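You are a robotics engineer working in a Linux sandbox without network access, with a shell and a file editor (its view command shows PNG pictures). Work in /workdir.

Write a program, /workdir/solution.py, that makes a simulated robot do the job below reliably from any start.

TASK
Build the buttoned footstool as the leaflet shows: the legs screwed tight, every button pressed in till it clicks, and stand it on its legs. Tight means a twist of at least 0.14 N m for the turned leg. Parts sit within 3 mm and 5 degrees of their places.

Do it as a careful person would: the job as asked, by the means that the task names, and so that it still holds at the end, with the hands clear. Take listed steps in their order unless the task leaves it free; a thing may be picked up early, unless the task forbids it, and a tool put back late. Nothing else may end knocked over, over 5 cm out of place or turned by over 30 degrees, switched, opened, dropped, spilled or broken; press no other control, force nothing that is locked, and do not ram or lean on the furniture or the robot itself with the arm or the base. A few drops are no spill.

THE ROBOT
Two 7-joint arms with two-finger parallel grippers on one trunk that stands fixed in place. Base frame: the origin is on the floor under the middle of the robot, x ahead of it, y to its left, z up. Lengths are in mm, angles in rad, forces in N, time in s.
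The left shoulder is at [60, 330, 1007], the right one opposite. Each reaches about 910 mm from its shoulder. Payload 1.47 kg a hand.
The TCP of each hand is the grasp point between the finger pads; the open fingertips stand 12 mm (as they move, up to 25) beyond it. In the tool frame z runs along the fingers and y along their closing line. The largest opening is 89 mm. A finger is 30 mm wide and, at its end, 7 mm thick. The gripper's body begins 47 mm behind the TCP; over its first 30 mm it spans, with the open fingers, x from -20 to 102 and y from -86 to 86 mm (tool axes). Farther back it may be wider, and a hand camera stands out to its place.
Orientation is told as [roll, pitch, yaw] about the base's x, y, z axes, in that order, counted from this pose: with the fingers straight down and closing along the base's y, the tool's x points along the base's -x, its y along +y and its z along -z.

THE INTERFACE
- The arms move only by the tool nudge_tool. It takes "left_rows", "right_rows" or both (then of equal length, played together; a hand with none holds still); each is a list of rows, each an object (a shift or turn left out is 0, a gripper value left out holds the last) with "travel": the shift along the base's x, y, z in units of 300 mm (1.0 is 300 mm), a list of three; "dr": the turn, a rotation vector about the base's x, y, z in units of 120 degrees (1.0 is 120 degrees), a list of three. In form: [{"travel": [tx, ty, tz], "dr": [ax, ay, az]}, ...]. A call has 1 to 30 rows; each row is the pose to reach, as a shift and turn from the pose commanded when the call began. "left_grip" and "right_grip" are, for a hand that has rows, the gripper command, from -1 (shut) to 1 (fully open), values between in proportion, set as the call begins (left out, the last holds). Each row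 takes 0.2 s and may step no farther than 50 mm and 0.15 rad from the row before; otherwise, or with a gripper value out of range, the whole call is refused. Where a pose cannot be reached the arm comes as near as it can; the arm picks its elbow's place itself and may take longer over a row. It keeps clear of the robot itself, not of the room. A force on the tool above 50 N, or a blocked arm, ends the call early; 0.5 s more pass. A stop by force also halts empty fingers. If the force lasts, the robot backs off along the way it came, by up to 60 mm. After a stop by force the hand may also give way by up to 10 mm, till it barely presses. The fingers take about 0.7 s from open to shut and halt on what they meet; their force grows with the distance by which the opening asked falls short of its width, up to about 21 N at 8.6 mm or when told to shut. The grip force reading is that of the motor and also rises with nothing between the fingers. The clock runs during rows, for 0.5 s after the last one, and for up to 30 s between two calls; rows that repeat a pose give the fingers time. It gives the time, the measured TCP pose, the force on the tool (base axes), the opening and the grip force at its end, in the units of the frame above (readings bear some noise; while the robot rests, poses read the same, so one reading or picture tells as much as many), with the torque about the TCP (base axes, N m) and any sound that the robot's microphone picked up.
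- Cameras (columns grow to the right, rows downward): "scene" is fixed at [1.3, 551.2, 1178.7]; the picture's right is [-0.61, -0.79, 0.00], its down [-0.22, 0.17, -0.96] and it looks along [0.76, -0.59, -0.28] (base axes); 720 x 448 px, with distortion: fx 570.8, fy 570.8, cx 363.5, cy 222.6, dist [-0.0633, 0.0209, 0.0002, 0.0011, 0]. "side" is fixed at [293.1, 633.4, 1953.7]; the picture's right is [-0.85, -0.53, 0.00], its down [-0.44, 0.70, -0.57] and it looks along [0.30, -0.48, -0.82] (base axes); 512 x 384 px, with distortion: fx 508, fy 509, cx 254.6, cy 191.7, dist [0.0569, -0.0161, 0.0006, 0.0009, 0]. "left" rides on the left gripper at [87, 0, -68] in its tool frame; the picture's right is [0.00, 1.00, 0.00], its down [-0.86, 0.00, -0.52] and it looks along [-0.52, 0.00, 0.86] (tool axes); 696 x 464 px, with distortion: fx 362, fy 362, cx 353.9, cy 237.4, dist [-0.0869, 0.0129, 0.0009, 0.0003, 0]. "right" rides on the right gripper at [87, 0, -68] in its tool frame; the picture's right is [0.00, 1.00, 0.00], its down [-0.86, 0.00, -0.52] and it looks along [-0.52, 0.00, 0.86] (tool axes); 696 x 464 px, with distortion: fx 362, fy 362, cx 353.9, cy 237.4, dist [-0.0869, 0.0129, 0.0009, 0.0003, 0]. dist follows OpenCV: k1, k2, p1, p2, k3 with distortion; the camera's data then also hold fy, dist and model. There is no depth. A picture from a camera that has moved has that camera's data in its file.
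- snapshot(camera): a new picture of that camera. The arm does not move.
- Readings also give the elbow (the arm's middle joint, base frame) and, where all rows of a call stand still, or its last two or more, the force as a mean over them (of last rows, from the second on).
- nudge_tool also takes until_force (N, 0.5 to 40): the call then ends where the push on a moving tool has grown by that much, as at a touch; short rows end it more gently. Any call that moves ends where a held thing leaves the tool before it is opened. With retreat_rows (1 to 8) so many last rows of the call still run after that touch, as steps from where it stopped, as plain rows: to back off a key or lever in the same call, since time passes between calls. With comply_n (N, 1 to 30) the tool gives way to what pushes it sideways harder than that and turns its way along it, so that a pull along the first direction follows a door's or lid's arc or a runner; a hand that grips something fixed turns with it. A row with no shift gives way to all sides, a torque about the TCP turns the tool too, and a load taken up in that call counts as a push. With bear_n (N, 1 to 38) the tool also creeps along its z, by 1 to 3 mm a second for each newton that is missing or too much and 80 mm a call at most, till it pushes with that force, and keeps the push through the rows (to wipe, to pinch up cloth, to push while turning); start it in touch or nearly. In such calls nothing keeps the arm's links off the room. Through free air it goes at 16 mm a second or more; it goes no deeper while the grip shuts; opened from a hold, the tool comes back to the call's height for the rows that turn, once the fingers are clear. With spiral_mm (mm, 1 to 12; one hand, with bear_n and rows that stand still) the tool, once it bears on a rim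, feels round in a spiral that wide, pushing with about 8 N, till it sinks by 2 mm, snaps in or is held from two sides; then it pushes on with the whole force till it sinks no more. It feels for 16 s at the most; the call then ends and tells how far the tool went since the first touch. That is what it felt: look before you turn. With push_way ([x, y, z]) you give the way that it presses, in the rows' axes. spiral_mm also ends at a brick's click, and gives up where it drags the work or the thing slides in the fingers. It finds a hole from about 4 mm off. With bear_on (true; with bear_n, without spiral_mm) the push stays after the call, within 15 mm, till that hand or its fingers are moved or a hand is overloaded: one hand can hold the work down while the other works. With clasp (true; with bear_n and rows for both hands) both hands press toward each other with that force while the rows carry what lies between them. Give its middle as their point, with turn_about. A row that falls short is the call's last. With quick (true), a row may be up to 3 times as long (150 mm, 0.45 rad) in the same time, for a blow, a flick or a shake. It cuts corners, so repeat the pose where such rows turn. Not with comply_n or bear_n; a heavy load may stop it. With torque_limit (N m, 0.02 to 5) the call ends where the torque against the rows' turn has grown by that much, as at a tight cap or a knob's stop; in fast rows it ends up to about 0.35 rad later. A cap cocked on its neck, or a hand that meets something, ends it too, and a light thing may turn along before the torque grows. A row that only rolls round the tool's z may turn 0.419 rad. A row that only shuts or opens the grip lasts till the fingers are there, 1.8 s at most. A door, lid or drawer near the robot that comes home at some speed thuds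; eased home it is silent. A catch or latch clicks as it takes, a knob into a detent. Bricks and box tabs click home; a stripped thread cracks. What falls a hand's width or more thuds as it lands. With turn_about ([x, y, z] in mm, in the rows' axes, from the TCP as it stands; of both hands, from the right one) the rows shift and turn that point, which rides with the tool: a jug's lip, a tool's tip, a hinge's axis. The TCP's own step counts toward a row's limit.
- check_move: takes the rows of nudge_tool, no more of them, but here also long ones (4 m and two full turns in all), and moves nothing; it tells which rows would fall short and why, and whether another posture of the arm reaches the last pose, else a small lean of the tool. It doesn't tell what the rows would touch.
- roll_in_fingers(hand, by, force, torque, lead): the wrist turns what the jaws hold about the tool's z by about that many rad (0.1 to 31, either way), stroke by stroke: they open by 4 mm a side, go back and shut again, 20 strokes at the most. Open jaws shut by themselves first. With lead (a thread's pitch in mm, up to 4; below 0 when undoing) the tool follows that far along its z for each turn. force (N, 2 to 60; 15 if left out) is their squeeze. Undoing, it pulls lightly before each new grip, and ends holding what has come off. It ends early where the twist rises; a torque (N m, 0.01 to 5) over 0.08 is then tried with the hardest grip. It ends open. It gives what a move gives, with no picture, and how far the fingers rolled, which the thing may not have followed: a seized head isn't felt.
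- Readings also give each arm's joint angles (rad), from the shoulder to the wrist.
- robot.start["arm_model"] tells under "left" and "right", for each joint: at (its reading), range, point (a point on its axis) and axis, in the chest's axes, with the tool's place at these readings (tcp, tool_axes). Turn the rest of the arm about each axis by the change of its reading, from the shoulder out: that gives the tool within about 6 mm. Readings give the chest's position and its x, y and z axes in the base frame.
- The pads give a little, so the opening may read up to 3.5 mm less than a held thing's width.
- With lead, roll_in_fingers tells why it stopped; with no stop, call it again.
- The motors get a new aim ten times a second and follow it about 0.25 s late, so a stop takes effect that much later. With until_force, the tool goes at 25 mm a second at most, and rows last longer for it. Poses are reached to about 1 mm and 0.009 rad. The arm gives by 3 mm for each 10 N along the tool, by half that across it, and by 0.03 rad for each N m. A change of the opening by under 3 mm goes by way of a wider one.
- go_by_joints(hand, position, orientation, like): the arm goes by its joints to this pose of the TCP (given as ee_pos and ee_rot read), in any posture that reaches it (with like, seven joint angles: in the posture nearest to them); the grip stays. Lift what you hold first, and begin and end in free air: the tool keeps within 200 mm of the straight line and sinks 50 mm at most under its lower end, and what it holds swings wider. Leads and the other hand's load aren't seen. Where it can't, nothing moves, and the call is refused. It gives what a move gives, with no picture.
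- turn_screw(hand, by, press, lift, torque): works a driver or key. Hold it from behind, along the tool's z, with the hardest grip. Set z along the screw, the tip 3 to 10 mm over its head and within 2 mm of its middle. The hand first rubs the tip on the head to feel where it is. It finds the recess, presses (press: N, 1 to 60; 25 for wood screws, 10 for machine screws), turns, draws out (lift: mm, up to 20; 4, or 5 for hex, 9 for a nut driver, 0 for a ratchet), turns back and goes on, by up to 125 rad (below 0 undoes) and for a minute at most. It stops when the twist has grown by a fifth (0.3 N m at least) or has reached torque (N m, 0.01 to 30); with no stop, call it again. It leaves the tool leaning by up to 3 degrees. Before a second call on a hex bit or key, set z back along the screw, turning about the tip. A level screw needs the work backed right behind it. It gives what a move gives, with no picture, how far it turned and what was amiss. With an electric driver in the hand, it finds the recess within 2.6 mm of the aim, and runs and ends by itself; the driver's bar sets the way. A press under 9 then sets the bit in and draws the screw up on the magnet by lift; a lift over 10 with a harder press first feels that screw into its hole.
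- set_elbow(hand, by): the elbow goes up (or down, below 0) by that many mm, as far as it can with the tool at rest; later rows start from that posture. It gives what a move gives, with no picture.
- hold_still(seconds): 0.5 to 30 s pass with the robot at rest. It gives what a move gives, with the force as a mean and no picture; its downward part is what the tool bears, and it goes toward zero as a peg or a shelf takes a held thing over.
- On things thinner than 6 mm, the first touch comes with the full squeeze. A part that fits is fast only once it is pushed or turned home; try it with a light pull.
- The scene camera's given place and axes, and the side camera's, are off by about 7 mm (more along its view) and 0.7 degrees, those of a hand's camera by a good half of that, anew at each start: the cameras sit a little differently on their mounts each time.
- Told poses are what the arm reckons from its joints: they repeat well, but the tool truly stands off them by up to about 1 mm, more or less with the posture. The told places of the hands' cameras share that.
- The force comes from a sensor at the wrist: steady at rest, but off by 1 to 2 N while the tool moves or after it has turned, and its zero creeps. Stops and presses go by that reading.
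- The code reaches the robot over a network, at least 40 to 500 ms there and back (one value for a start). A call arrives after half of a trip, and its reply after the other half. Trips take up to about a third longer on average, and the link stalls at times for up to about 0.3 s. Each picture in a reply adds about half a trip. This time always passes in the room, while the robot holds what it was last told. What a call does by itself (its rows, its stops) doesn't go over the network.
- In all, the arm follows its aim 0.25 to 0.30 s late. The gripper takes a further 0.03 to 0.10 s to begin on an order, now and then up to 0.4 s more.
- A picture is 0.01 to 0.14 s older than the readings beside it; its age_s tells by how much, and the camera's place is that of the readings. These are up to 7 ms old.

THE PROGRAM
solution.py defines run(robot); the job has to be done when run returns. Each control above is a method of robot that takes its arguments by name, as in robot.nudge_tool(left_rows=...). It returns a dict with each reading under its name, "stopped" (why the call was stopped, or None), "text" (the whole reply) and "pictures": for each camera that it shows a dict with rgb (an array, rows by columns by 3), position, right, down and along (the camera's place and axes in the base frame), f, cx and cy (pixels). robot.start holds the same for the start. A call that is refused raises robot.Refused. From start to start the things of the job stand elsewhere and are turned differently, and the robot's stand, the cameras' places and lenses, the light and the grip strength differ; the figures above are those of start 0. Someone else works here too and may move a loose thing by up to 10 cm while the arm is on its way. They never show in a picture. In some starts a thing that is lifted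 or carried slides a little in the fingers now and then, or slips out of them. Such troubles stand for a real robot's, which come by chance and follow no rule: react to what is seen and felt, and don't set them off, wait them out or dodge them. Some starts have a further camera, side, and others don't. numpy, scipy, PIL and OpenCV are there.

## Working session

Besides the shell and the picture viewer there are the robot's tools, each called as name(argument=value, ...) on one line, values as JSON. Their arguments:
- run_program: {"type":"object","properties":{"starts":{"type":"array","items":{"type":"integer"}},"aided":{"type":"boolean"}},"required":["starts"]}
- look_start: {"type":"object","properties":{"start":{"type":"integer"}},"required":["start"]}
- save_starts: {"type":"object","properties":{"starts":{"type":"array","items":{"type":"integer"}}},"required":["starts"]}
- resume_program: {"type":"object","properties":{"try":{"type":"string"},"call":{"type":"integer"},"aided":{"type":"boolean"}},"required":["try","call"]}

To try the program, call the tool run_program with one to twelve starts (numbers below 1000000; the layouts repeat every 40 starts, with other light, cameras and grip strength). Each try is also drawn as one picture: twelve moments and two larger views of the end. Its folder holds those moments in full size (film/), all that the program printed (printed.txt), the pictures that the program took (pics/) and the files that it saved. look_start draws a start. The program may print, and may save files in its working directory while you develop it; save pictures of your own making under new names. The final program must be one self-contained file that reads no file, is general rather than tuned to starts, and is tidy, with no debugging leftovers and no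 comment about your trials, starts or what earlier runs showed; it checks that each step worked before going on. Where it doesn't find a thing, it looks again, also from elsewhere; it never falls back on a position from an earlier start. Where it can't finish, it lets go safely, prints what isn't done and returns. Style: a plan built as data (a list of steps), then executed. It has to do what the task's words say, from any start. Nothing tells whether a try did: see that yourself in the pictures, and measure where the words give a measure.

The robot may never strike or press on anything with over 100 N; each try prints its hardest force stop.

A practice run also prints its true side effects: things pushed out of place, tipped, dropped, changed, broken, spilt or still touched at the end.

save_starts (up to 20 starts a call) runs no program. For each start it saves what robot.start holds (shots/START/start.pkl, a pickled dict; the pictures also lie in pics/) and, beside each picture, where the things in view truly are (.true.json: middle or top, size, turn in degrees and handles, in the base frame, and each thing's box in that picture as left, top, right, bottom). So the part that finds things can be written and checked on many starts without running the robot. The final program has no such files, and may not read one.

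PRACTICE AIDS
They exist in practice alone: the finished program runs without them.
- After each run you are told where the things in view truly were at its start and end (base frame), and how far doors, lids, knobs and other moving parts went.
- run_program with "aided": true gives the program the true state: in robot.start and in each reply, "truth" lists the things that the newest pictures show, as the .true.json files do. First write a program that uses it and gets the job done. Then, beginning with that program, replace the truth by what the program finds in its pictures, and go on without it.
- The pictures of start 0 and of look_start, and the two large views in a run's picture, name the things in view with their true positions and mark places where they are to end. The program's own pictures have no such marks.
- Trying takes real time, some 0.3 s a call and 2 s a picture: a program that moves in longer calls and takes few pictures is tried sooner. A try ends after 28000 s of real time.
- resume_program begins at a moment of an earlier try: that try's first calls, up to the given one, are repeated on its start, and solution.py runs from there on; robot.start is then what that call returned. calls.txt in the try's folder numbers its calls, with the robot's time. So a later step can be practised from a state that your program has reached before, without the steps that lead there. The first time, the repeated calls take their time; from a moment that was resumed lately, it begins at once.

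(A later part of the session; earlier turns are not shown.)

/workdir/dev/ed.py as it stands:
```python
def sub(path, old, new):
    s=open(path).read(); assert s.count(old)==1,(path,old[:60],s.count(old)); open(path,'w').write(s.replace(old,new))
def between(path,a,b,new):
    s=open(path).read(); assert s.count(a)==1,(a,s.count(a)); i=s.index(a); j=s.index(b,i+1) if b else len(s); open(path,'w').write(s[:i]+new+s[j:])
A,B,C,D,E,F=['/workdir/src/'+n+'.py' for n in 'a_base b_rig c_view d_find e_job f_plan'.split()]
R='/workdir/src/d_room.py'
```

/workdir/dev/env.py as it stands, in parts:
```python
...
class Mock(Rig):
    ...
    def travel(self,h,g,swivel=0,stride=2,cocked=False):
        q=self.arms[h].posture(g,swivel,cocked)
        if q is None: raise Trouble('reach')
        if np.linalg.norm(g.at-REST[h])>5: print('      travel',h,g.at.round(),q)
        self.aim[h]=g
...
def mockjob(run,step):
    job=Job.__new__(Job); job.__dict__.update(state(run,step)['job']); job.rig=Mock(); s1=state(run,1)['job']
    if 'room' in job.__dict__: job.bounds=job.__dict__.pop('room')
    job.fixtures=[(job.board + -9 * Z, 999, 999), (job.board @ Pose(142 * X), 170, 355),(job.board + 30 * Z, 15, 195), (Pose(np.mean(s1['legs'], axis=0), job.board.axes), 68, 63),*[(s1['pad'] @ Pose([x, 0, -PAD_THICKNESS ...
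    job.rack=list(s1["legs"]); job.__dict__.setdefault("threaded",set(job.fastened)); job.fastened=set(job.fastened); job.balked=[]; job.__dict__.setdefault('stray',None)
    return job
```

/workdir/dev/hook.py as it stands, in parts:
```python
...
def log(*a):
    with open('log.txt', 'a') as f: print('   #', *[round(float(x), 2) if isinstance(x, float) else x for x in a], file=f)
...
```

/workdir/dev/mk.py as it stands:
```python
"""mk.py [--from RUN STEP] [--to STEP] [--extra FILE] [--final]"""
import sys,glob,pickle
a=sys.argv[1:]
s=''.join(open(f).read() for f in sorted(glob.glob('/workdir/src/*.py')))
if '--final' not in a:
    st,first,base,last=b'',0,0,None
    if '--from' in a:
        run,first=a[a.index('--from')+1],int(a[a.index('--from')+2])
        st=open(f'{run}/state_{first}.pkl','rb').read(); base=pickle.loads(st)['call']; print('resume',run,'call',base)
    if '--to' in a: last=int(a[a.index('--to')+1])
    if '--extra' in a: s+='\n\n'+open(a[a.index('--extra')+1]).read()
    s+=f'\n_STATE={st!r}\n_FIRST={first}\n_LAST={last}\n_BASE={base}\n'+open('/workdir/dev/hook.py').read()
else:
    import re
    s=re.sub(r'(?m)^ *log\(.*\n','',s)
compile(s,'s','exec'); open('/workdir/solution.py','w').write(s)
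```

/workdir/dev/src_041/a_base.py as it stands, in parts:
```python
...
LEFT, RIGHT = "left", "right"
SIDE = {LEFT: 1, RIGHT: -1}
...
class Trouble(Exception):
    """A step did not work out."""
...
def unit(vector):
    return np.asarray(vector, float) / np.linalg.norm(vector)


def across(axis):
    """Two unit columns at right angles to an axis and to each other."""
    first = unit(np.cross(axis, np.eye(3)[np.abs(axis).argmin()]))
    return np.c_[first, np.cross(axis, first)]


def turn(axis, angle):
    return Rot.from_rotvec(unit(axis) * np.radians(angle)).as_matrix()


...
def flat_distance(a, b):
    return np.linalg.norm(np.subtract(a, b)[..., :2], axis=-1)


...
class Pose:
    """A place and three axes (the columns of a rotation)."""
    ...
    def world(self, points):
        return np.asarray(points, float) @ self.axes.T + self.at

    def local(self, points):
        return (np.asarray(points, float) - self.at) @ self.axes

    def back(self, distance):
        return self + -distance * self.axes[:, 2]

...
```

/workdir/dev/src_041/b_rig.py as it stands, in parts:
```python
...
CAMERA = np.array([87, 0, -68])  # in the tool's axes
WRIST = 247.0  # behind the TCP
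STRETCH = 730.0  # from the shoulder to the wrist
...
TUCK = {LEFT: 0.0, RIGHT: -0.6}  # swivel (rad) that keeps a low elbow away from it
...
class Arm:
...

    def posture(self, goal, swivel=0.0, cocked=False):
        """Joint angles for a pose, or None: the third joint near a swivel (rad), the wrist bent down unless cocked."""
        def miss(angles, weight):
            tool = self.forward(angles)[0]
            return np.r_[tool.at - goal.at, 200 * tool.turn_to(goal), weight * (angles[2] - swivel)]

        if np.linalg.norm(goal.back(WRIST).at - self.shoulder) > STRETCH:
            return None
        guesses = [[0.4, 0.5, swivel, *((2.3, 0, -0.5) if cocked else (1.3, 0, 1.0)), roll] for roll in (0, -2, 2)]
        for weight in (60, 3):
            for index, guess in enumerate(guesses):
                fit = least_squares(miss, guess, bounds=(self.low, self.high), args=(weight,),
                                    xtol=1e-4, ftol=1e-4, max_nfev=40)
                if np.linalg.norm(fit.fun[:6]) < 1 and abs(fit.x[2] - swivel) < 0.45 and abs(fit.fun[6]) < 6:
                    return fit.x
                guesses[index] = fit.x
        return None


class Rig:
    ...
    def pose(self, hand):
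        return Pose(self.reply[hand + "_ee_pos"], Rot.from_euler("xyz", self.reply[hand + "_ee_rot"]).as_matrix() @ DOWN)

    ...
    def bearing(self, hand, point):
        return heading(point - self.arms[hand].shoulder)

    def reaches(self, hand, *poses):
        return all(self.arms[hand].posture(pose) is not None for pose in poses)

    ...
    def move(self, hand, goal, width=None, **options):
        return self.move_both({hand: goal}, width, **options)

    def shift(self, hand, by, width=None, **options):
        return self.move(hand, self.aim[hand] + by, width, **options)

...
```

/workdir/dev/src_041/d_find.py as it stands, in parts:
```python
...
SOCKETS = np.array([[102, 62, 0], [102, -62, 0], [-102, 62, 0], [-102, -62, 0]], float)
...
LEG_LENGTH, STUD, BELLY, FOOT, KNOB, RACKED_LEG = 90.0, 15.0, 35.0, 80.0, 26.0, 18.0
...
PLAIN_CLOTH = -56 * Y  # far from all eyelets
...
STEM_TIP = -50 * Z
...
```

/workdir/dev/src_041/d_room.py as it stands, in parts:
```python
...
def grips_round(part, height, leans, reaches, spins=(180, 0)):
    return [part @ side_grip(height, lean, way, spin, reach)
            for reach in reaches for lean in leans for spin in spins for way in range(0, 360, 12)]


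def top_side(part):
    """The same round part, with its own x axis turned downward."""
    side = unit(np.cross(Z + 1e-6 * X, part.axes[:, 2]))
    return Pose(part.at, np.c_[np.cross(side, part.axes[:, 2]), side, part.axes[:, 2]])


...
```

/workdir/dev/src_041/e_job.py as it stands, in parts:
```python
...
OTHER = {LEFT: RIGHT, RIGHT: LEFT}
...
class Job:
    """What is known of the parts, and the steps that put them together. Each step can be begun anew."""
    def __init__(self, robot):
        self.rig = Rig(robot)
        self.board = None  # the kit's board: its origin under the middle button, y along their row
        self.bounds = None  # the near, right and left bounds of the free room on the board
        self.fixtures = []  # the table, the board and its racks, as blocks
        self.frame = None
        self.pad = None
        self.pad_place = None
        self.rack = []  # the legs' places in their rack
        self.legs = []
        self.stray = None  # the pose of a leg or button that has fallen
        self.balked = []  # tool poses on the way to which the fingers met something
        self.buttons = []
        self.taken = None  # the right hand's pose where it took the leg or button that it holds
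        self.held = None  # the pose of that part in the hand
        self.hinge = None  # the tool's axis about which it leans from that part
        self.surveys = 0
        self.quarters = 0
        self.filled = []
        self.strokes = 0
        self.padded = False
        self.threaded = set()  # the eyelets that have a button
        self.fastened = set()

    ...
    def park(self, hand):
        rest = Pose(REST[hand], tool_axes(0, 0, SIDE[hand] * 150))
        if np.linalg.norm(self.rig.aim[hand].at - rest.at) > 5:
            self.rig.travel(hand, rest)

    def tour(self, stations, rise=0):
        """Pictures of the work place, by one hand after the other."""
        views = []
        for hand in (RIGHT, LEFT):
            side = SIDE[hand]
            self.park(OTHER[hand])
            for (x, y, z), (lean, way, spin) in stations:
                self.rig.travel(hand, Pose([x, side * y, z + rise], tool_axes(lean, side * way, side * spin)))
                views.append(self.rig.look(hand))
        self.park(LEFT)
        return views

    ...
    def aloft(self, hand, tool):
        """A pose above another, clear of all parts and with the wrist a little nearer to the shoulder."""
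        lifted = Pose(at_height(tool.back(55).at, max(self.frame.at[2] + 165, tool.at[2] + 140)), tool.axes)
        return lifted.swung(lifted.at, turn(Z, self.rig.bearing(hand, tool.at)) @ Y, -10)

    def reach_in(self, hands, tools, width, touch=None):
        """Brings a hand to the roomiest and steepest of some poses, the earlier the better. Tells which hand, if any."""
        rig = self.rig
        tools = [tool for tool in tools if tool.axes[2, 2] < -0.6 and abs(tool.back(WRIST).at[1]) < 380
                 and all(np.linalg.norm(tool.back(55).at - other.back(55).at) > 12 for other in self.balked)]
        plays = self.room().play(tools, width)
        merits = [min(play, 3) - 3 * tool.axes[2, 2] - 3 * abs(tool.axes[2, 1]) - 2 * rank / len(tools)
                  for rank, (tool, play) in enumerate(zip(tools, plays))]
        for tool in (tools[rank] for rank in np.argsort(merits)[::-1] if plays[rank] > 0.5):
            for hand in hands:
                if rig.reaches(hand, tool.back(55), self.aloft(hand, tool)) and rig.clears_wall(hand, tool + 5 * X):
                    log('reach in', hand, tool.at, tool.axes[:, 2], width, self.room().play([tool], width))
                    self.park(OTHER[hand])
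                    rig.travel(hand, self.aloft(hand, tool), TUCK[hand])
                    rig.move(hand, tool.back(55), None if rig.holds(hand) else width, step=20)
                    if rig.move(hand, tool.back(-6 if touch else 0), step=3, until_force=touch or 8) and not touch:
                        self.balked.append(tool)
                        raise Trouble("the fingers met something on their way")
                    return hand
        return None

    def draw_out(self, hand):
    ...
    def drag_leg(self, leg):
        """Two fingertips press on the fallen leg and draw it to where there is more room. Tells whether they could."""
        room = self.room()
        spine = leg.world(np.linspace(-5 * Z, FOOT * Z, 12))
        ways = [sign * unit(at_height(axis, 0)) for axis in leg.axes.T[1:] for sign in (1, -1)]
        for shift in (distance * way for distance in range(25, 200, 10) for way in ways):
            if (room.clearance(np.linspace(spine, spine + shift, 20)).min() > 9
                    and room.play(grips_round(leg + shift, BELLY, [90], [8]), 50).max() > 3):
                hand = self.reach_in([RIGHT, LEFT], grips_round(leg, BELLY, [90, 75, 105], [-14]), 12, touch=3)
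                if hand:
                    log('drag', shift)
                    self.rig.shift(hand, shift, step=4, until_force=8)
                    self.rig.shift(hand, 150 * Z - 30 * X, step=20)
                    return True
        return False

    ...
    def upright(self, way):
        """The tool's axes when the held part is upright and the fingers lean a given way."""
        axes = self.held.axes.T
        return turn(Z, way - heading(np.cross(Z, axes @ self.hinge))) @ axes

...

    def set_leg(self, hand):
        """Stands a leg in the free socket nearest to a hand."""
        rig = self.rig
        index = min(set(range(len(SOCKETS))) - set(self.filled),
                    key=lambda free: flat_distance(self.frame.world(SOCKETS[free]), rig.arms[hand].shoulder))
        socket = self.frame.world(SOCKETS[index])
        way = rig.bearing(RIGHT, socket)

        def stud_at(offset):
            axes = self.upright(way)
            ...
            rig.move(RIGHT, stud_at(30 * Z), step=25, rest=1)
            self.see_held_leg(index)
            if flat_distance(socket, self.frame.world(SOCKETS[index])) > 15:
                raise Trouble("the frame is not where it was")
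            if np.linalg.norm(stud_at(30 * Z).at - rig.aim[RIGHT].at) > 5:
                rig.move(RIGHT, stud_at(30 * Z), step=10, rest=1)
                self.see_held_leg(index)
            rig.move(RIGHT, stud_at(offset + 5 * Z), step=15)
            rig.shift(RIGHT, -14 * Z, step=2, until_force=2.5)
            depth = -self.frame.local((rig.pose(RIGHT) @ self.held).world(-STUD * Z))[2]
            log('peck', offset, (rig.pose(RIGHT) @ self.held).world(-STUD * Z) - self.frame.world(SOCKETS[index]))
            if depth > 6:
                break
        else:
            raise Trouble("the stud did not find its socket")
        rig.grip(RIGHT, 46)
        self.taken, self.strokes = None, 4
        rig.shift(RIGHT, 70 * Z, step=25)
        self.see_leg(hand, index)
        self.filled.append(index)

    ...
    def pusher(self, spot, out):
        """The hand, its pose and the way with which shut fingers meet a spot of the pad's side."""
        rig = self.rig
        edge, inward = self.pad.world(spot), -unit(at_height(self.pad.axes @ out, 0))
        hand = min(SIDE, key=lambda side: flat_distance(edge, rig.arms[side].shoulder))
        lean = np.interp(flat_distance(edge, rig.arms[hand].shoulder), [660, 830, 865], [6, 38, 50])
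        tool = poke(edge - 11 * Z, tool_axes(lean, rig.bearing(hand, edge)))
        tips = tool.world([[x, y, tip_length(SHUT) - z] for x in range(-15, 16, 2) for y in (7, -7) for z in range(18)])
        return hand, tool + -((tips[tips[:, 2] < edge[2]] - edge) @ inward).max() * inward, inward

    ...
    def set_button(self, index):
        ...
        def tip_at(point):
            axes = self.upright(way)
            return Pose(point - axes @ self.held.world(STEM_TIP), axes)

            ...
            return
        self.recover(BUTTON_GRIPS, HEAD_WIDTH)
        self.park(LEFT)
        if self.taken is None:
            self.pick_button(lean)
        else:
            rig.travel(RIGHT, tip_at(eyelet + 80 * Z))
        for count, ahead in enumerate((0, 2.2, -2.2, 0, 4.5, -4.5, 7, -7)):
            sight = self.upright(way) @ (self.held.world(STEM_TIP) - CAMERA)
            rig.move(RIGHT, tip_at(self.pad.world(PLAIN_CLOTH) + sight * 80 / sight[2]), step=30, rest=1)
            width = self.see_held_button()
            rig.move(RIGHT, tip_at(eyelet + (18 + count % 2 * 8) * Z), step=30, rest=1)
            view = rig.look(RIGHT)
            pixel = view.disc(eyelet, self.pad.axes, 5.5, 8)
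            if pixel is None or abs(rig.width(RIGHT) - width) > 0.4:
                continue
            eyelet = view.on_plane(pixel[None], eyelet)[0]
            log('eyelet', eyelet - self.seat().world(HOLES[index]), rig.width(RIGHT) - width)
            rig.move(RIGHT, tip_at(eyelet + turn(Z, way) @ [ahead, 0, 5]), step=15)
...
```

View /workdir/my/s160_468.png

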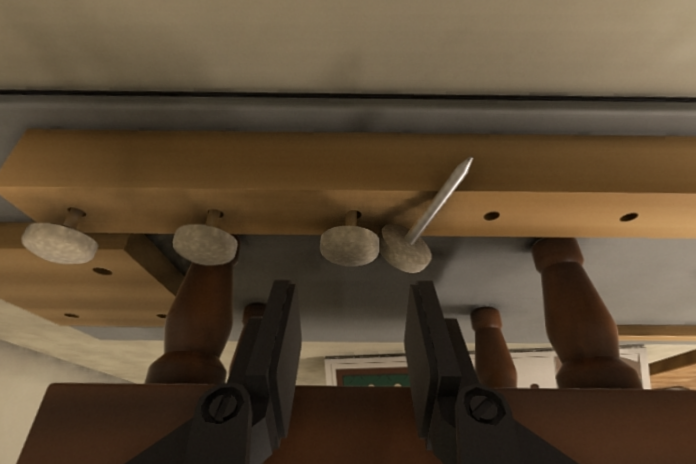

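```bash
cd /workdir && cat > dev/t49.py <<'EOF'
import glob,re,collections,numpy as np
np.set_printoptions(precision=1,suppress=True,linewidth=200)
for f in sorted(glob.glob('runs/03[69]_*/log.txt')+glob.glob('runs/04[01]_*/log.txt')):
    step=None; P=collections.defaultdict(list); S={}; I={}
    for l in open(f):
        m=re.search(r'=== STEP (\d+)',l)
        if m: step=int(m[1])
        g=lambda k: np.array(re.findall(r'\[([^\]]*)\]',l)[k].split(),float)
        if '# peck [' in l: P[step].append(g(1))
        if '# side off' in l: S.setdefault(step,g(0)[:2])
        if '# in hand' in l: I.setdefault(step,g(0))
    for k,v in P.items():
        if len(v)>1: print(f[5:18],k,'side',S[k],'inh',I[k],'|',*v[:9])
EOF
python3 dev/t49.py
```

```text
036_start80/l 7 side [0.4 2.1] inh [ -2.4   0.  -21.1] | [ 0.   0.1 -1.5] [ 0.1 -0.3 -9.4]
036_start82/l 7 side [0.1 1. ] inh [ 2.1  0.2 -1.8] | [ 0.2 -0.2 -1.8] [-0.2 -0.1 -9.3]
036_start83/l 7 side [1.6 3.5] inh [-3.2 -1.2 -0.1] | [-0.2  0.5 -0.3] [ 0.1 -0.3  0.3] [ 1.4 -0.4 -0.1] [ 0.6  1.3 -0.8] [-0.1  1.3 -0.4] [-1.7  0.4 -1.5] [-1.2 -1.4 -1.2] [ 0.7 -0.6 -9.1]Traceback (most recent call last):
  File "/workdir/dev/t49.py", line 13, in <module>
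    if len(v)>1: print(f[5:18],k,'side',S[k],'inh',I[k],'|',*v[:9])
                                        ~^^^
KeyError: 21
```

```bash
cd /workdir && sed -i 's/if len(v)>1:/if len(v)>1 and k<11:/' dev/t49.py && python3 dev/t49.py
```

```text
036_start80/l 7 side [0.4 2.1] inh [ -2.4   0.  -21.1] | [ 0.   0.1 -1.5] [ 0.1 -0.3 -9.4]
036_start82/l 7 side [0.1 1. ] inh [ 2.1  0.2 -1.8] | [ 0.2 -0.2 -1.8] [-0.2 -0.1 -9.3]
036_start83/l 7 side [1.6 3.5] inh [-3.2 -1.2 -0.1] | [-0.2  0.5 -0.3] [ 0.1 -0.3  0.3] [ 1.4 -0.4 -0.1] [ 0.6  1.3 -0.8] [-0.1  1.3 -0.4] [-1.7  0.4 -1.5] [-1.2 -1.4 -1.2] [ 0.7 -0.6 -9.1]
036_start85/l 9 side [ 1.4 -0.8] inh [-1.2  0.5  1. ] | [-0.1  0.1 -0.7] [ 0.3 -0.2 -8.2]
036_start87/l 1 side [-2.2 -0.5] inh [-2.2 -1.  -0.6] | [-0.   0.  -2.2] [ 0.3 -0.4 -8.8]
036_start87/l 7 side [-1.7 -0.3] inh [-0.5 -0.4 -0.5] | [-0.2 -0.1 -1.7] [ 0.3  0.4 -0.9] [ 1.2 -0.6 -2.4] [ 0.8  1.2 -0.6] [-0.7  2.1 -0.2] [-1.2 -1.3 -9.7]
036_start90/l 7 side [-0.6 -0.3] inh [ 2.2  0.7 -1.6] | [ 0.3 -0.2 -0.7] [-0.4  0.2 -1.9] [ 1.1  0.5 -1. ] [ 1.8  0.6 -0.4] [-1.5  2.1 -0.3] [ -1.5  -0.9 -10.2]
036_start91/l 7 side [-1.4  0.7] inh [-0.9 -0.8 -0.4] | [ 0.1  0.8 -0.9] [ -1.1  -1.2 -10.4]
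039_start47/l 4 side [-3.2  0.3] inh [-0.7  0.1  0.4] | [ 0.5 -0.2 -0.5] [ 0.3  0.1 -8.4]Traceback (most recent call last):
  File "/workdir/dev/t49.py", line 13, in <module>
    if len(v)>1 and k<11: print(f[5:18],k,'side',S[k],'inh',I[k],'|',*v[:9])
                                                 ~^^^
KeyError: 7
```

```bash
cd /workdir && sed -i 's/S\[k\],/S.get(k),/' dev/t49.py && python3 dev/t49.py | tail -n +10; cat > dev/t50.py <<'EOF'
import glob,re,collections,numpy as np
np.set_printoptions(precision=2,suppress=True,linewidth=200)
P=collections.defaultdict(list)
for f in sorted(glob.glob('runs/03[69]_*/log.txt')+glob.glob('runs/04[01]_*/log.txt')):
    step=None; seen=set()
    for l in open(f):
        m=re.search(r'=== STEP (\d+)',l)
        if m: step=int(m[1])
        if '# peck [0. 0. 0.]' in l: P[step].append(np.array(re.findall(r'\[([^\]]*)\]',l)[1].split(),float))
for k,v in sorted(P.items()):
    v=np.array(v); ok=v[:,2]<-6
    print(k,len(v),'ok',ok.sum(),v[ok,:2].mean(0),v[ok,:2].std(0),'fail',v[~ok,:2].mean(0),v[~ok,:2].std(0))
EOF
python3 dev/t50.py
```

```text
039_start83/l 7 side None inh [-4.2 -0.5 -0.4] | [ 0.3 -0.5 -0.2] [-0.1  0.8 -0.8] [ 1.7  0.3 -1. ] [ 0.7  0.5 -0. ] [-1.3  1.8 -0.8] [-1.  -0.9 -0.9] [-1.2 -1.9 -0.5] [ 1.  0. -0.]
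039_start92/l 9 side [-0.8  0.3] inh [-0.9 -0.6  0.3] | [ 0.4  0.6 -0.9] [-1.7 -0.1 -9.2]
039_start99/l 7 side [-3.1  2.4] inh [-0.2 -1.6 -1.5] | [ 0.7 -0.2 -1.9] [-0.5 -0.2 -2.3] [ 1.2  0.2 -2.5] [ 1.1  0.7 -1.2] [-1.   1.9 -0.5] [-0.8 -0.4 -8.8]
040_start121/ 4 side [-1.2  0.4] inh [-0.   0.5 -0.2] | [ 0.2  0.1 -0.8] [-0.1  0.5 -9.1]
040_start121/ 7 side [-0.8 -0.9] inh [ 0.1 -0.2  0.8] | [ 0.   0.5 -1.1] [-0.3 -0.5 -8.2]
040_start129/ 7 side [-3.4  0.2] inh [-0.3  0.4  1.4] | [0.1 0.1 0.2] [-0.5 -0.  -9.7]
040_start132/ 4 side [0.2 0.5] inh [-1.7 -2.   0.8] | [-0.1  0.2 -0.8] [ 0.9 -0.1 -1.8] [ 0.4  0.4 -7.8]
040_start132/ 7 side [0.3 1.2] inh [-1.  -0.5 -0.3] | [ 0.2  0.  -1.4] [ 0.   0.  -9.2]
041_start160/ 7 side [ 0.6 -1.5] inh [-0.2 -0.2  0.8] | [ 0.7 -0.3  0.3] [-0.4  0.4 -8.7]
041_start161/ 1 side [-1.2  0.9] inh [-0.8 -0.4 -3.1] | [-0.   0.3 -1. ] [-0.   0.  -1.6] [ 1.7 -0.6 -0.2] [ 0.4  0.9 -0.4] [-0.6  2.1 -0.2] [-2.2  0.  -9.7]
041_start164/ 7 side [-1.1  0.5] inh [-0.9 -0.9 -0.3] | [-0.3 -0.3 -1.7] [ 0.   0.  -8.4]
041_start165/ 7 side [-2.2 -0.7] inh [-0.6 -0.5 -0.3] | [ 0.2 -0.7 -2.2] [ 0.2  1.1 -0.3] [ 0.7  0.  -2.1] [ 0.6  0.9 -1.3] [ 0.4  0.9 -0.9] [-1.6  0.9 -1.1] [-1.1 -2.3 -0.8] [ 0.9 -0.6 -1.5] [ 0.   0.5 -9.6]
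041_start166/ 7 side [0.6 1.8] inh [-1.1 -0.5 -0.5] | [-0.1  0.  -1.7] [-0.2  0.3 -8.6]
041_start166/ 9 side [0.  0.1] inh [ 0.8 -0.9  1.9] | [-0.2 -0.5  1.9] [-0.2  0.7 -8.5]
1 48 ok 45 [-0.09 -0.14] [0.36 0.34] fail [-0.02  0.14] [0.02 0.15]
4 49 ok 45 [-0.1   0.02] [0.34 0.36] fail [ 0.39 -0.  ] [0.34 0.16]
7 62 ok 41 [-0.03 -0.03] [0.4  0.39] fail [0.07 0.08] [0.3  0.46]
9 46 ok 43 [-0.18 -0.08] [0.45 0.36] fail [0.01 0.06] [0.25 0.44]
13 12 ok 12 [ 0.13 -0.18] [0.17 0.36] fail [nan nan] [nan nan]
15 12 ok 12 [0.06 0.14] [0.29 0.26] fail [nan nan] [nan nan]
17 11 ok 11 [0.08 0.14] [0.26 0.22] fail [nan nan] [nan nan]
19 13 ok 10 [ 0.14 -0.02] [0.28 0.38] fail [-0.27  0.07] [0.45 0.2 ]
21 12 ok 10 [0.03 0.05] [0.29 0.33] fail [-0.31  0.11] [0.3 0.3]
23 11 ok 11 [0.02 0.03] [0.27 0.24] fail [nan nan] [nan nan]
25 11 ok 11 [0.23 0.08] [0.16 0.32] fail [nan nan] [nan nan]/workdir/dev/t50.py:12: RuntimeWarning: Mean of empty slice.
  print(k,len(v),'ok',ok.sum(),v[ok,:2].mean(0),v[ok,:2].std(0),'fail',v[~ok,:2].mean(0),v[~ok,:2].std(0))
numpy/_core/_methods.py:136: RuntimeWarning: invalid value encountered in divide
  ret = um.true_divide(
numpy/_core/_methods.py:222: RuntimeWarning: Degrees of freedom <= 0 for slice
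  ret = _var(a, axis=axis, dtype=dtype, out=out, ddof=ddof,
numpy/_core/_methods.py:180: RuntimeWarning: invalid value encountered in divide
  arrmean = um.true_divide(arrmean, div, out=arrmean,
numpy/_core/_methods.py:211: RuntimeWarning: invalid value encountered in divide
  ret = um.true_divide(
```

```bash
cd /workdir && cat > dev/x12.py <<'EOF'
_see = Job.see_held_leg
_busy = []
def _see2(job, index):
    _see(job, index)
    if len(job.filled) != 2 or _busy: return
    _busy.append(1); rig = job.rig
    way = rig.bearing(RIGHT, job.frame.world(SOCKETS[index]))
    def stud_at(offset):
        axes = job.upright(way)
        return Pose(job.frame.world(SOCKETS[index]) + offset - axes @ job.held.world(-STUD * Z), axes)
    def where(): return ((rig.pose(RIGHT) @ job.held).world(-STUD * Z) - job.frame.world(SOCKETS[index])) @ turn(Z, way)
    for a, b in [(a, b) for a in (0, -1, 1, -2, 2) for b in (0, -1, 1, -2, 2) if abs(a) + abs(b) < 4]:
        offset = turn(Z, way) @ [a, b, 0]
        rig.move(RIGHT, stud_at(30 * Z), step=25, rest=1)
        _see(job, index)
        rig.move(RIGHT, stud_at(offset + 5 * Z), step=15)
        out = []
        for force, step in ((2.5, 2), (4, 1), (6, 1)):
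            stop = rig.move(RIGHT, stud_at(offset - 9 * Z), step=step, until_force=force)
            out += [where(), np.array(rig.reply['right_force']) @ turn(Z, way)]
            if not stop: break
        log('GRID', a, b, *out)
        rig.shift(RIGHT, 14 * Z, step=5)
    raise KeyboardInterrupt
Job.see_held_leg = _see2
_r0 = run
def run(robot):
    try: _r0(robot)
    except KeyboardInterrupt: pass
EOF
python3 dev/mk.py --extra dev/x12.py
```

```text
(no output)
```

run_program(starts=[165,87,90,99,83], aided=true)

```text
start 165: the program ran to its end; ended at 513 s after 310 calls; force stops 0; side effects: fs leg2 is still touched; picture: runs/042_start165/film.png
truly, at the start (base frame, mm): footstool frame middle [738.0, -13.0, 789.0], turned -87.0 degrees; stool pad middle [736.0, 247.0, 799.0], turned 3.0 degrees; turned leg middle [670.0, -301.0, 824.0], turned -87.0 degrees; turned leg middle [667.0, -226.0, 824.0], turned -87.0 degrees; turned leg middle [755.0, -297.0, 824.0], turned -87.0 degrees; turned leg middle [752.0, -222.0, 824.0], turned -87.0 degrees; covered button middle [569.0, 147.0, 794.0], turned -87.0 degrees; covered button middle [571.0, 91.0, 794.0], turned -87.0 degrees; covered button middle [574.0, 35.0, 794.0], turned -87.0 degrees; covered button middle [576.0, -21.0, 794.0], turned -87.0 degrees; covered button middle [579.0, -77.0, 794.0], turned -87.0 degrees; covered button middle [581.0, -133.0, 794.0], turned -87.0 degrees; covered button middle [584.0, -189.0, 794.0], turned -87.0 degrees
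truly, at the end (base frame, mm): footstool frame middle [730.0, -12.0, 789.0], turned 92.0 degrees; stool pad middle [736.0, 247.0, 799.0], turned 3.0 degrees; turned leg middle [670.0, -301.0, 824.0], turned -87.0 degrees; turned leg middle [795.0, -112.0, 847.0], turned 21.0 degrees; turned leg middle [665.0, 90.0, 876.0], turned -54.0 degrees; turned leg middle [788.0, 92.0, 847.0], turned 106.0 degrees; covered button middle [569.0, 147.0, 794.0], turned -88.0 degrees; covered button middle [571.0, 91.0, 794.0], turned -88.0 degrees; covered button middle [574.0, 35.0, 794.0], turned -88.0 degrees; covered button middle [576.0, -21.0, 794.0], turned -88.0 degrees; covered button middle [579.0, -77.0, 794.0], turned -88.0 degrees; covered button middle [581.0, -133.0, 794.0], turned -88.0 degrees; covered button middle [584.0, -189.0, 794.0], turned -88.0 degrees; grey job board middle [718.0, -14.0, 779.0], turned -87.0 degrees; leaflet middle [1073.0, 9.0, 893.0], turned -86.0 degrees

start 87: the program ran to its end; ended at 524 s after 310 calls; force stops 0; side effects: fs leg2 is still touched; picture: runs/042_start87/film.png
truly, at the start (base frame, mm): footstool frame middle [736.0, 17.0, 789.0], turned -91.0 degrees; stool pad middle [753.0, 276.0, 799.0], turned -1.0 degrees; turned leg middle [649.0, -266.0, 824.0], turned -91.0 degrees; turned leg middle [651.0, -191.0, 824.0], turned -91.0 degrees; turned leg middle [734.0, -268.0, 824.0], turned -91.0 degrees; turned leg middle [736.0, -193.0, 824.0], turned -91.0 degrees; covered button middle [579.0, 188.0, 794.0], turned -91.0 degrees; covered button middle [577.0, 132.0, 794.0], turned -91.0 degrees; covered button middle [576.0, 76.0, 794.0], turned -91.0 degrees; covered button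 middle [574.0, 20.0, 794.0], turned -91.0 degrees; covered button middle [573.0, -36.0, 794.0], turned -91.0 degrees; covered button middle [572.0, -92.0, 794.0], turned -91.0 degrees; covered button middle [570.0, -148.0, 794.0], turned -91.0 degrees
truly, at the end (base frame, mm): footstool frame middle [723.0, 2.0, 789.0], turned 89.0 degrees; stool pad middle [753.0, 276.0, 799.0], turned -1.0 degrees; turned leg middle [649.0, -266.0, 824.0], turned -91.0 degrees; turned leg middle [783.0, -102.0, 847.0], turned 13.0 degrees; turned leg middle [664.0, 108.0, 875.0], turned -62.0 degrees; turned leg middle [787.0, 102.0, 847.0], turned 101.0 degrees; covered button middle [579.0, 188.0, 794.0], turned -92.0 degrees; covered button middle [577.0, 132.0, 794.0], turned -92.0 degrees; covered button middle [576.0, 76.0, 794.0], turned -92.0 degrees; covered button middle [575.0, 20.0, 794.0], turned -92.0 degrees; covered button middle [573.0, -36.0, 794.0], turned -92.0 degrees; covered button middle [572.0, -92.0, 794.0], turned -92.0 degrees; covered button middle [570.0, -148.0, 794.0], turned -92.0 degrees; grey job board middle [716.0, 17.0, 779.0], turned -91.0 degrees; leaflet middle [1068.0, 63.0, 893.0], turned -83.0 degrees

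start 90: the program ran to its end; ended at 526 s after 313 calls; force stops 0; side effects: fs leg2 is still touched; picture: runs/042_start90/film.png
truly, at the start (base frame, mm): footstool frame middle [743.0, -7.0, 789.0], turned -93.0 degrees; stool pad middle [767.0, 252.0, 799.0], turned -3.0 degrees; turned leg middle [648.0, -287.0, 824.0], turned -93.0 degrees; turned leg middle [652.0, -212.0, 824.0], turned -93.0 degrees; turned leg middle [733.0, -292.0, 824.0], turned -93.0 degrees; turned leg middle [737.0, -217.0, 824.0], turned -93.0 degrees; covered button middle [591.0, 169.0, 794.0], turned -93.0 degrees; covered button middle [588.0, 113.0, 794.0], turned -93.0 degrees; covered button middle [585.0, 57.0, 794.0], turned -93.0 degrees; covered button middle [582.0, 1.0, 794.0], turned -93.0 degrees; covered button middle [579.0, -55.0, 794.0], turned -93.0 degrees; covered button middle [575.0, -111.0, 794.0], turned -93.0 degrees; covered button middle [572.0, -167.0, 794.0], turned -93.0 degrees; grey job board middle [723.0, -6.0, 779.0], turned -93.0 degrees
truly, at the end (base frame, mm): footstool frame middle [731.0, -5.0, 789.0], turned 87.0 degrees; stool pad middle [767.0, 252.0, 799.0], turned -3.0 degrees; turned leg middle [648.0, -287.0, 824.0], turned -93.0 degrees; turned leg middle [786.0, -111.0, 847.0], turned 10.0 degrees; turned leg middle [676.0, 102.0, 875.0], turned -61.0 degrees; turned leg middle [798.0, 93.0, 847.0], turned 97.0 degrees; covered button middle [591.0, 169.0, 794.0], turned -93.0 degrees; covered button middle [588.0, 113.0, 794.0], turned -93.0 degrees; covered button middle [585.0, 57.0, 794.0], turned -93.0 degrees; covered button middle [582.0, 1.0, 794.0], turned -93.0 degrees; covered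 button middle [579.0, -55.0, 794.0], turned -93.0 degrees; covered button middle [576.0, -111.0, 794.0], turned -93.0 degrees; covered button middle [573.0, -167.0, 794.0], turned -93.0 degrees; grey job board middle [723.0, -6.0, 779.0], turned -93.0 degrees; leaflet middle [1061.0, 74.0, 893.0], turned -87.0 degrees

start 99: the program ran to its end; ended at 576 s after 309 calls; force stops 0; side effects: fs leg2 is still touched; picture: runs/042_start99/film.png
truly, at the start (base frame, mm): footstool frame middle [729.0, -6.0, 789.0], turned -88.0 degrees; stool pad middle [730.0, 255.0, 799.0], turned 2.0 degrees; turned leg middle [660.0, -293.0, 824.0], turned -88.0 degrees; turned leg middle [657.0, -218.0, 824.0], turned -88.0 degrees; turned leg middle [745.0, -290.0, 824.0], turned -88.0 degrees; turned leg middle [742.0, -215.0, 824.0], turned -88.0 degrees; covered button middle [562.0, 156.0, 794.0], turned -88.0 degrees; covered button middle [564.0, 100.0, 794.0], turned -88.0 degrees; covered button middle [566.0, 44.0, 794.0], turned -88.0 degrees; covered button middle [568.0, -12.0, 794.0], turned -88.0 degrees; covered button middle [570.0, -68.0, 794.0], turned -88.0 degrees; covered button middle [572.0, -124.0, 794.0], turned -88.0 degrees; covered button middle [574.0, -180.0, 794.0], turned -88.0 degrees; grey job board middle [709.0, -6.0, 779.0], turned -88.0 degrees
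truly, at the end (base frame, mm): footstool frame middle [717.0, -2.0, 789.0], turned 92.0 degrees; stool pad middle [730.0, 255.0, 799.0], turned 2.0 degrees; turned leg middle [660.0, -293.0, 824.0], turned -88.0 degrees; turned leg middle [782.0, -102.0, 847.0], turned 16.0 degrees; turned leg middle [653.0, 100.0, 876.0], turned -58.0 degrees; turned leg middle [776.0, 102.0, 847.0], turned 106.0 degrees; covered button middle [562.0, 156.0, 794.0], turned -88.0 degrees; covered button middle [564.0, 100.0, 794.0], turned -88.0 degrees; covered button middle [566.0, 44.0, 794.0], turned -88.0 degrees; covered button middle [568.0, -12.0, 794.0], turned -88.0 degrees; covered button middle [570.0, -68.0, 794.0], turned -88.0 degrees; covered button middle [572.0, -124.0, 794.0], turned -88.0 degrees; covered button middle [574.0, -180.0, 794.0], turned -88.0 degrees; grey job board middle [709.0, -6.0, 779.0], turned -88.0 degrees; leaflet middle [1051.0, -26.0, 893.0], turned -96.0 degrees

start 83: the program ran to its end; ended at 538 s after 312 calls; force stops 0; side effects: fs leg2 is still touched; picture: runs/042_start83/film.png
truly, at the start (base frame, mm): footstool frame middle [737.0, -19.0, 789.0], turned -90.0 degrees; stool pad middle [746.0, 242.0, 799.0], turned 0.0 degrees; turned leg middle [659.0, -304.0, 824.0], turned -90.0 degrees; turned leg middle [659.0, -229.0, 824.0], turned -90.0 degrees; turned leg middle [744.0, -303.0, 824.0], turned -90.0 degrees; turned leg middle [744.0, -228.0, 824.0], turned -90.0 degrees; covered button middle [575.0, 148.0, 794.0], turned -90.0 degrees; covered button middle [575.0, 92.0, 794.0], turned -90.0 degrees; covered button middle [575.0, 36.0, 794.0], turned -90.0 degrees; covered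 button middle [576.0, -20.0, 794.0], turned -90.0 degrees; covered button middle [576.0, -76.0, 794.0], turned -90.0 degrees; covered button middle [576.0, -132.0, 794.0], turned -90.0 degrees; covered button middle [577.0, -188.0, 794.0], turned -90.0 degrees
truly, at the end (base frame, mm): footstool frame middle [721.0, -6.0, 789.0], turned 91.0 degrees; stool pad middle [746.0, 242.0, 799.0], turned 0.0 degrees; turned leg middle [659.0, -304.0, 824.0], turned -90.0 degrees; turned leg middle [786.0, -107.0, 847.0], turned 20.0 degrees; turned leg middle [657.0, 96.0, 868.0], turned -58.0 degrees; turned leg middle [781.0, 97.0, 847.0], turned 105.0 degrees; covered button middle [575.0, 148.0, 794.0], turned -90.0 degrees; covered button middle [575.0, 92.0, 794.0], turned -90.0 degrees; covered button middle [576.0, 36.0, 794.0], turned -90.0 degrees; covered button middle [576.0, -20.0, 794.0], turned -90.0 degrees; covered button middle [576.0, -76.0, 794.0], turned -90.0 degrees; covered button middle [576.0, -132.0, 794.0], turned -90.0 degrees; covered button middle [577.0, -188.0, 794.0], turned -90.0 degrees; grey job board middle [717.0, -19.0, 779.0], turned -90.0 degrees
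```

```bash
cd /workdir; cat > dev/t51.py <<'EOF'
import glob,re,numpy as np
for f in sorted(glob.glob('runs/042_*/log.txt')):
    print(f); G={}
    for l in open(f):
        if '# GRID' in l:
            a,b=map(int,l.split()[2:4]); v=[np.array(x.split(),float) for x in re.findall(r'\[([^\]]*)\]',l)]
            G[a,b]='/'.join('%.1f'%-p[2] if p[2]>-6 else 'IN' for p in v[::2])
    for b in (2,1,0,-1,-2): print('  b=%2d'%b,*['%-15s'%G.get((a,b),'') for a in (-2,-1,0,1,2)])
EOF
python3 dev/t51.py; grep GRID runs/042_start165/log.txt | cut -c1-170 | head -12
```

```text
runs/042_start165/log.txt
  b= 2                 IN              1.5/0.1/0.1     0.3/0.3/0.3                    
  b= 1 IN              IN/IN           1.3/IN          1.1/IN          0.1/0.1/0.1    
  b= 0 IN              IN              IN              1.5/2.7/IN      0.2/0.2/0.2    
  b=-1 IN/IN           0.1/0.1/IN      IN/IN           -0.0/-0.0/-0.0  0.7/0.7/0.7    
  b=-2                 1.4/2.3/IN      1.1/1.2/IN      0.3/0.3/0.3                    
runs/042_start83/log.txt
  b= 2                 0.9/0.9/1.0     1.3/IN          0.8/0.8/0.5                    
  b= 1 0.6/0.6/0.6     0.8/0.8/0.9     IN/IN           1.1/1.1/1.1     1.5/2.7/IN     
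  b= 0 1.2/1.2/1.3     1.4/1.4/1.4     IN              IN              1.8/IN         
  b=-1 0.5/0.5/0.4     0.6/0.6/0.9     IN              IN              0.5/0.5/0.5    
  b=-2                 1.0/1.0/1.0     IN              0.8/0.9/0.9                    
runs/042_start87/log.txt
  b= 2                 0.8/0.8/0.8     0.6/0.9/IN      1.5/1.4/IN                     
  b= 1 0.3/0.2/0.3     1.4/IN          1.6/IN          0.2/0.3/0.1     0.7/0.8/0.7    
  b= 0 0.3/0.3/IN      IN              1.7/IN          IN              IN             
  b=-1 0.5/0.4/0.4     IN              IN              1.1/IN          1.0/1.0/2.4    
  b=-2                 IN              0.4/0.6/IN      0.3/0.2/IN                     
runs/042_start90/log.txt
  b= 2                 0.2/0.2/0.3     0.3/0.3/0.3     1.6/IN                         
  b= 1 0.5/0.5/0.5     IN              1.3/IN          0.7/0.7/0.7     0.9/0.9/0.8    
  b= 0 0.7/0.7/1.0     0.9/0.6/0.8     IN              1.6/IN          0.2/0.3/0.2    
  b=-1 IN              IN/IN           IN              1.5/IN          0.6/0.6/0.5    
  b=-2                 0.4/0.4/0.6     1.2/1.3/IN      0.5/0.5/1.3                    
runs/042_start99/log.txt
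  b= 2                 0.8/0.8/0.8     1.8/1.6/1.6     1.0/1.0/1.0                    
  b= 1 1.7/1.7/1.7     IN              IN              1.0/1.0/1.0     0.9/0.9/0.9    
  b= 0 IN/IN           IN              1.6/IN          IN/IN           1.4/1.4/1.5    
  b=-1 IN              -0.3/-0.3/-0.3  IN              1.6/IN          1.2/1.2/1.2    
  b=-2                 1.6/1.6/1.6     IN              1.4/1.4/1.4                    
   # GRID 0 0 [-0.24  0.06 -9.02] [-0.09 -0.3  -1.  ]
   # GRID 0 -1 [ -0.27  -0.68 -10.17] [-0.43  2.01 -1.4 ] [ -0.49  -2.63 -10.17] [-0.06  1.14 -1.6 ]
   # GRID 0 1 [ 0.6   0.44 -1.34] [-0.31 -0.27  0.1 ] [-0.35  1.   -8.87] [-0.44 -1.16 -0.7 ]
   # GRID 0 -2 [-0.16 -1.15 -1.12] [-0.11  0.2  -0.5 ] [ 0.12 -1.21 -1.22] [-0.04  0.64  0.3 ] [-0.23 -1.84 -9.12] [ 0.18  0.61 -0.6 ]
   # GRID 0 2 [-0.57  1.03 -1.46] [-0.07 -0.44 -0.5 ] [ 0.34  2.18 -0.05] [0.29 0.41 0.4 ] [ 0.45  1.86 -0.05] [0.42 0.07 0.9 ]
   # GRID -1 0 [ -1.64   0.09 -10.01] [ 0.23  0.33 -2.2 ]
   # GRID -1 -1 [-1.32 -1.38 -0.07] [0.5  0.02 0.2 ] [-1.54 -1.6  -0.07] [-0.28 -0.05 -0.2 ] [-1.13 -0.52 -9.77] [ 0.    1.22 -3.4 ]
   # GRID -1 1 [-1.29  1.05 -9.8 ] [ 0.02 -0.5  -1.  ] [-0.29  1.25 -9.8 ] [-0.87 -0.37 -2.5 ]
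   # GRID -1 -2 [ 0.09 -0.92 -1.38] [0.2  0.47 0.2 ] [-0.54 -1.3  -2.29] [-0.1   0.56 -1.1 ] [-1.38 -2.36 -7.88] [ 0.35  2.07 -0.4 ]
   # GRID -1 2 [-1.3   1.1  -8.19] [ 0.3  -0.09 -0.4 ]
   # GRID 1 0 [ 0.4  -0.4  -1.51] [-0.28 -0.05 -0.3 ] [-0.01 -0.28 -2.71] [ 0.31  0.27 -0.2 ] [ 1.32 -0.33 -7.91] [-1.23  0.86  0.2 ]
   # GRID 1 -1 [ 2.54 -1.47  0.04] [0.7  0.12 0.  ] [ 1.94 -1.15  0.03] [-0.11  0.2   1.  ] [ 2.   -1.07  0.03] [ 0.3  -0.09  0.9 ]
```

```bash
cd /workdir && cat > /tmp/e.py <<'EOF'
exec(open('/workdir/dev/ed.py').read())
sub(E,'''            rig.shift(RIGHT, -14 * Z, step=2, until_force=2.5)
            depth = -self.frame.local((rig.pose(RIGHT) @ self.held).world(-STUD * Z))[2]
            log('peck', offset, (rig.pose(RIGHT) @ self.held).world(-STUD * Z) - self.frame.world(SOCKETS[index]))
            if depth > 6:
                break
''','''            if self.sink_stud(stud_at(offset - 9 * Z)):
                break
''')
sub(E,'''    def set_leg(self, hand):
''','''    def sink_stud(self, goal):
        """Lowers the held leg, a little more firmly each time that it catches. Tells whether the stud went in."""
        for force, step in ((2.5, 2), (4, 1), (6, 1)):
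            self.rig.move(RIGHT, goal, step=step, until_force=force)
            log('peck', force, self.frame.local((self.rig.pose(RIGHT) @ self.held).world(-STUD * Z)))
            if self.frame.local((self.rig.pose(RIGHT) @ self.held).world(-STUD * Z))[2] < -6:
                return True
        return False

    def set_leg(self, hand):
''')
sub(E,'''            sight = self.upright(way) @ (self.held.world(STEM_TIP) - CAMERA)
            rig.move(RIGHT, tip_at(self.pad.world(PLAIN_CLOTH) + sight * 80 / sight[2]), step=30, rest=1)
''','''            sight = self.upright(way) @ unit(self.held.world(STEM_TIP) - CAMERA)
            rig.move(RIGHT, tip_at(self.pad.world(PLAIN_CLOTH) + sight * 80 / min(sight[2], -0.58)), step=30, rest=1)
''')
sub(E,'''                    self.park(OTHER[hand])
                    rig.travel(hand, self.aloft(hand, tool), TUCK[hand])
''','''                    self.park(OTHER[hand])
                    self.balked.append(tool)
                    rig.travel(hand, self.aloft(hand, tool), TUCK[hand])
''')
sub(E,'''                        self.balked.append(tool)
                        raise Trouble("the fingers met something on their way")
                    return hand
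''','''                        raise Trouble("the fingers met something on their way")
                    self.balked.pop()
                    return hand
''')
sub(E,"# tool poses on the way to which the fingers met something","# tool poses that a hand set out for and did not get to")
sub(B,'''    def posture(self, goal,''','''    def spans(self, goal):
        return np.linalg.norm(goal.back(WRIST).at - self.shoulder) < STRETCH

    def posture(self, goal,''')
sub(B,"        if np.linalg.norm(goal.back(WRIST).at - self.shoulder) > STRETCH:","        if not self.spans(goal):")
sub(E,'''                hand = self.reach_in([RIGHT, LEFT], grips_round(leg, BELLY, [90, 75, 105], [-14]), 12, touch=3)
                if hand:
''','''                hand = self.nearer_hand(leg.at)
                tools = [tool for tool in grips_round(leg, BELLY, [90, 75, 105, 65, 115], [-14])
                         if self.rig.arms[hand].spans(tool + (shift + 20 * X))]
                if self.reach_in([hand], tools, 12, touch=3):
''')
sub(E,"        hand = min(SIDE, key=lambda side: flat_distance(edge, rig.arms[side].shoulder))\n","        hand = rig.nearer_hand(edge)\n")
sub(E,"self.nearer_hand(leg.at)","self.rig.nearer_hand(leg.at)")
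sub(B,'''    def reaches(self, hand''','''    def nearer_hand(self, point):
        return min(SIDE, key=lambda hand: flat_distance(point, self.arms[hand].shoulder))

    def reaches(self, hand''')
EOF
python3 /tmp/e.py
cat > dev/t52.py <<'EOF'
exec(open('/workdir/dev/env.py').read())
job=mockjob('041_start163',9); job.legs=[]
way=unit([1,-0.06,-0.03]); leg=top_side(Pose(np.array([703.88,-185.4,785.72])-37.5*way,np.c_[across(way),way]))
print(job.drag_leg(leg))
EOF
python3 dev/t52.py; grep "# stray" runs/041_start161/log.txt | head -3;  grep "TRUE turned" runs/041_start161/log.txt | head -5
```

```text
reach in right [ 687.64 -184.43  828.49] [ 0.39 -0.02 -0.92] 12 [6.4]
      travel right [ 666. -183.  974.] [ 0.83  0.23 -0.6   2.02 -0.04  0.37  0.38]
drag [144.74  -8.68   0.  ]
True
   # stray [ 708.35 -194.13  802.79] [ 0.05 -1.   -0.08] 0.95
   # stray None None 0
   # stray None None 0
      TRUE turned leg (708.0, -195.0, 803.0) 126.0 86 [781.0, 826.0]
      TRUE turned leg (680.0, -93.0, 888.0) -80.0 180 [836.0, 941.0]
      TRUE turned leg (680.0, -93.0, 892.0) -80.0 179 [839.0, 945.0]
      TRUE turned leg (681.0, -94.0, 892.0) -80.0 179 [839.0, 945.0]
      TRUE turned leg (681.0, -93.0, 891.0) -80.0 179 [838.0, 944.0]
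```

```bash
cd /workdir && grep -A16 "# stray \[" runs/041_start161/log.txt | cut -c1-200 | head -24
```

```text
   # stray [ 708.35 -194.13  802.79] [ 0.05 -1.   -0.08] 0.95
   # stock [742.47   9.17 809.4 ] [0. 0. 1.] [752.45 269.37 816.37] 3 7
   # === STEP 1 set the first leg in call 71 t 116.7 cpu 11
72 go_by L t 125.2 [570.4, 216.4, 1049.3] F [-0.2, -0.1, -0.1] T [-0.01, -0.03, 0.01] w 88.7 g 0.1 q [-0.0, -0.0, 0.2, 1.9, 0.3, 1.1, 0.7] ey 323
73 go_by L t 127.7 [615.2, 41.3, 1036.4] F [0.1, -0.3, -0.2] T [0.01, -0.01, -0.01] w 88.7 g 0.0 q [0.3, 0.2, 0.1, 1.8, 0.5, 0.8, 2.1] ey 292
74 go_by R t 129.2 [662.1, -200.7, 957.2] F [0.5, -0.9, -0.8] T [0.12, 0.04, 0.02] w 54.1 g 0.1 q [0.7, 0.4, -0.6, 1.7, 0.3, 0.8, -0.2] ey -256
75 nudge R t 130.4 [662.1, -201.2, 913.3] F [0.0, -0.9, -0.6] T [0.14, -0.02, 0.02] w 50.0 g 0.0 q [0.7, 0.4, -0.6, 1.8, 0.3, 0.7, -0.2] ey -249
76 snap right
77 nudge R t 131.9 [662.6, -201.7, 867.9] F [0.0, -0.7, -0.6] T [0.11, -0.03, 0.02] w 50.0 g 0.1 q [0.7, 0.5, -0.5, 1.8, 0.4, 0.6, -0.3] ey -242
78 nudge R t 133.6 [661.7, -202.2, 868.1] F [0.2, -0.7, -0.7] T [0.12, 0.01, 0.03] w 26.0 g 28.0 q [0.7, 0.5, -0.5, 1.9, 0.4, 0.6, -0.3] ey -242
79 nudge R t 135.4 [661.5, -201.8, 931.1] F [-0.2, -0.8, -1.1] T [0.11, -0.04, 0.03] w 25.2 g 27.9 q [0.7, 0.4, -0.5, 1.8, 0.3, 0.8, -0.2] ey -254
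80 nudge R t 137.3 [678.9, -93.2, 935.3] F [0.1, -0.8, -1.1] T [0.13, 0.0, 0.02] w 25.2 g 28.0 q [0.7, 0.5, -0.5, 1.5, 0.3, 0.9, -0.2] ey -219
81 snap right
      TRUE turned leg (680.0, -93.0, 888.0) -80.0 180 [836.0, 941.0]
82 snap left
   # frame [742.3    8.48 809.4 ] moved [-0.17 -0.69  0.  ] [ 0.    0.   -0.01]
   # frame [743.51   7.81 809.4 ] moved [ 1.03 -1.35  0.  ] [0.   0.   0.13]
```

```bash
cd /workdir && grep  "TRUE turned\|STEP" runs/041_start161/log.txt | cut -c1-120 | head -32
```

```text
   # === STEP 0 find the parts call 0 t 0.0 cpu 0
   # === STEP 1 set the first leg in call 29 t 48.1 cpu 5
      TRUE turned leg (708.0, -195.0, 803.0) 126.0 86 [781.0, 826.0]
   # === STEP 1 set the first leg in call 71 t 116.7 cpu 11
      TRUE turned leg (680.0, -93.0, 888.0) -80.0 180 [836.0, 941.0]
      TRUE turned leg (680.0, -93.0, 892.0) -80.0 179 [839.0, 945.0]
      TRUE turned leg (681.0, -94.0, 892.0) -80.0 179 [839.0, 945.0]
      TRUE turned leg (681.0, -93.0, 891.0) -80.0 179 [838.0, 944.0]
      TRUE turned leg (680.0, -94.0, 892.0) -80.0 179 [839.0, 944.0]
      TRUE turned leg (678.0, -93.0, 852.0) -81.0 180 [799.0, 904.0]
   # === STEP 2 screw the first leg tight call 115 t 176.8 cpu 18
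      TRUE turned leg (677.0, -92.0, 847.0) -77.0 180 [794.0, 899.0]
   # === STEP 3 slide the frame a quarter round call 141 t 243.6 cpu 18
      TRUE turned leg (872.0, -58.0, 847.0) 14.0 180 [794.0, 899.0]
      TRUE turned leg (929.0, -472.0, 776.0) 78.0 86 [749.0, 804.0]
   # === STEP 4 set the second leg in call 155 t 269.5 cpu 18
      TRUE turned leg (668.0, -57.0, 892.0) -70.0 180 [839.0, 944.0]
      TRUE turned leg (668.0, -56.0, 852.0) -70.0 180 [799.0, 904.0]
   # === STEP 5 screw the second leg tight call 174 t 299.6 cpu 19
      TRUE turned leg (873.0, -58.0, 847.0) 14.0 180 [794.0, 899.0]
      TRUE turned leg (669.0, -57.0, 847.0) -69.0 180 [794.0, 899.0]
   # === STEP 6 slide the frame another quarter round call 200 t 365.8 cpu 20
      TRUE turned leg (793.0, 107.0, 847.0) 104.0 180 [794.0, 899.0]
      TRUE turned leg (793.0, -97.0, 847.0) 21.0 180 [794.0, 899.0]
   # === STEP 7 set the third leg in call 214 t 391.1 cpu 20
      TRUE turned leg (670.0, 106.0, 892.0) -59.0 179 [839.0, 945.0]
      TRUE turned leg (669.0, 107.0, 852.0) -59.0 180 [799.0, 904.0]
   # === STEP 8 screw the third leg tight call 233 t 422.5 cpu 21
      TRUE turned leg (669.0, 107.0, 847.0) -57.0 180 [794.0, 899.0]
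      TRUE turned leg (793.0, 106.0, 847.0) 104.0 180 [794.0, 899.0]
      TRUE turned leg (792.0, -98.0, 847.0) 21.0 180 [794.0, 899.0]
   # === STEP 9 set the fourth leg in call 259 t 489.3 cpu 22
```

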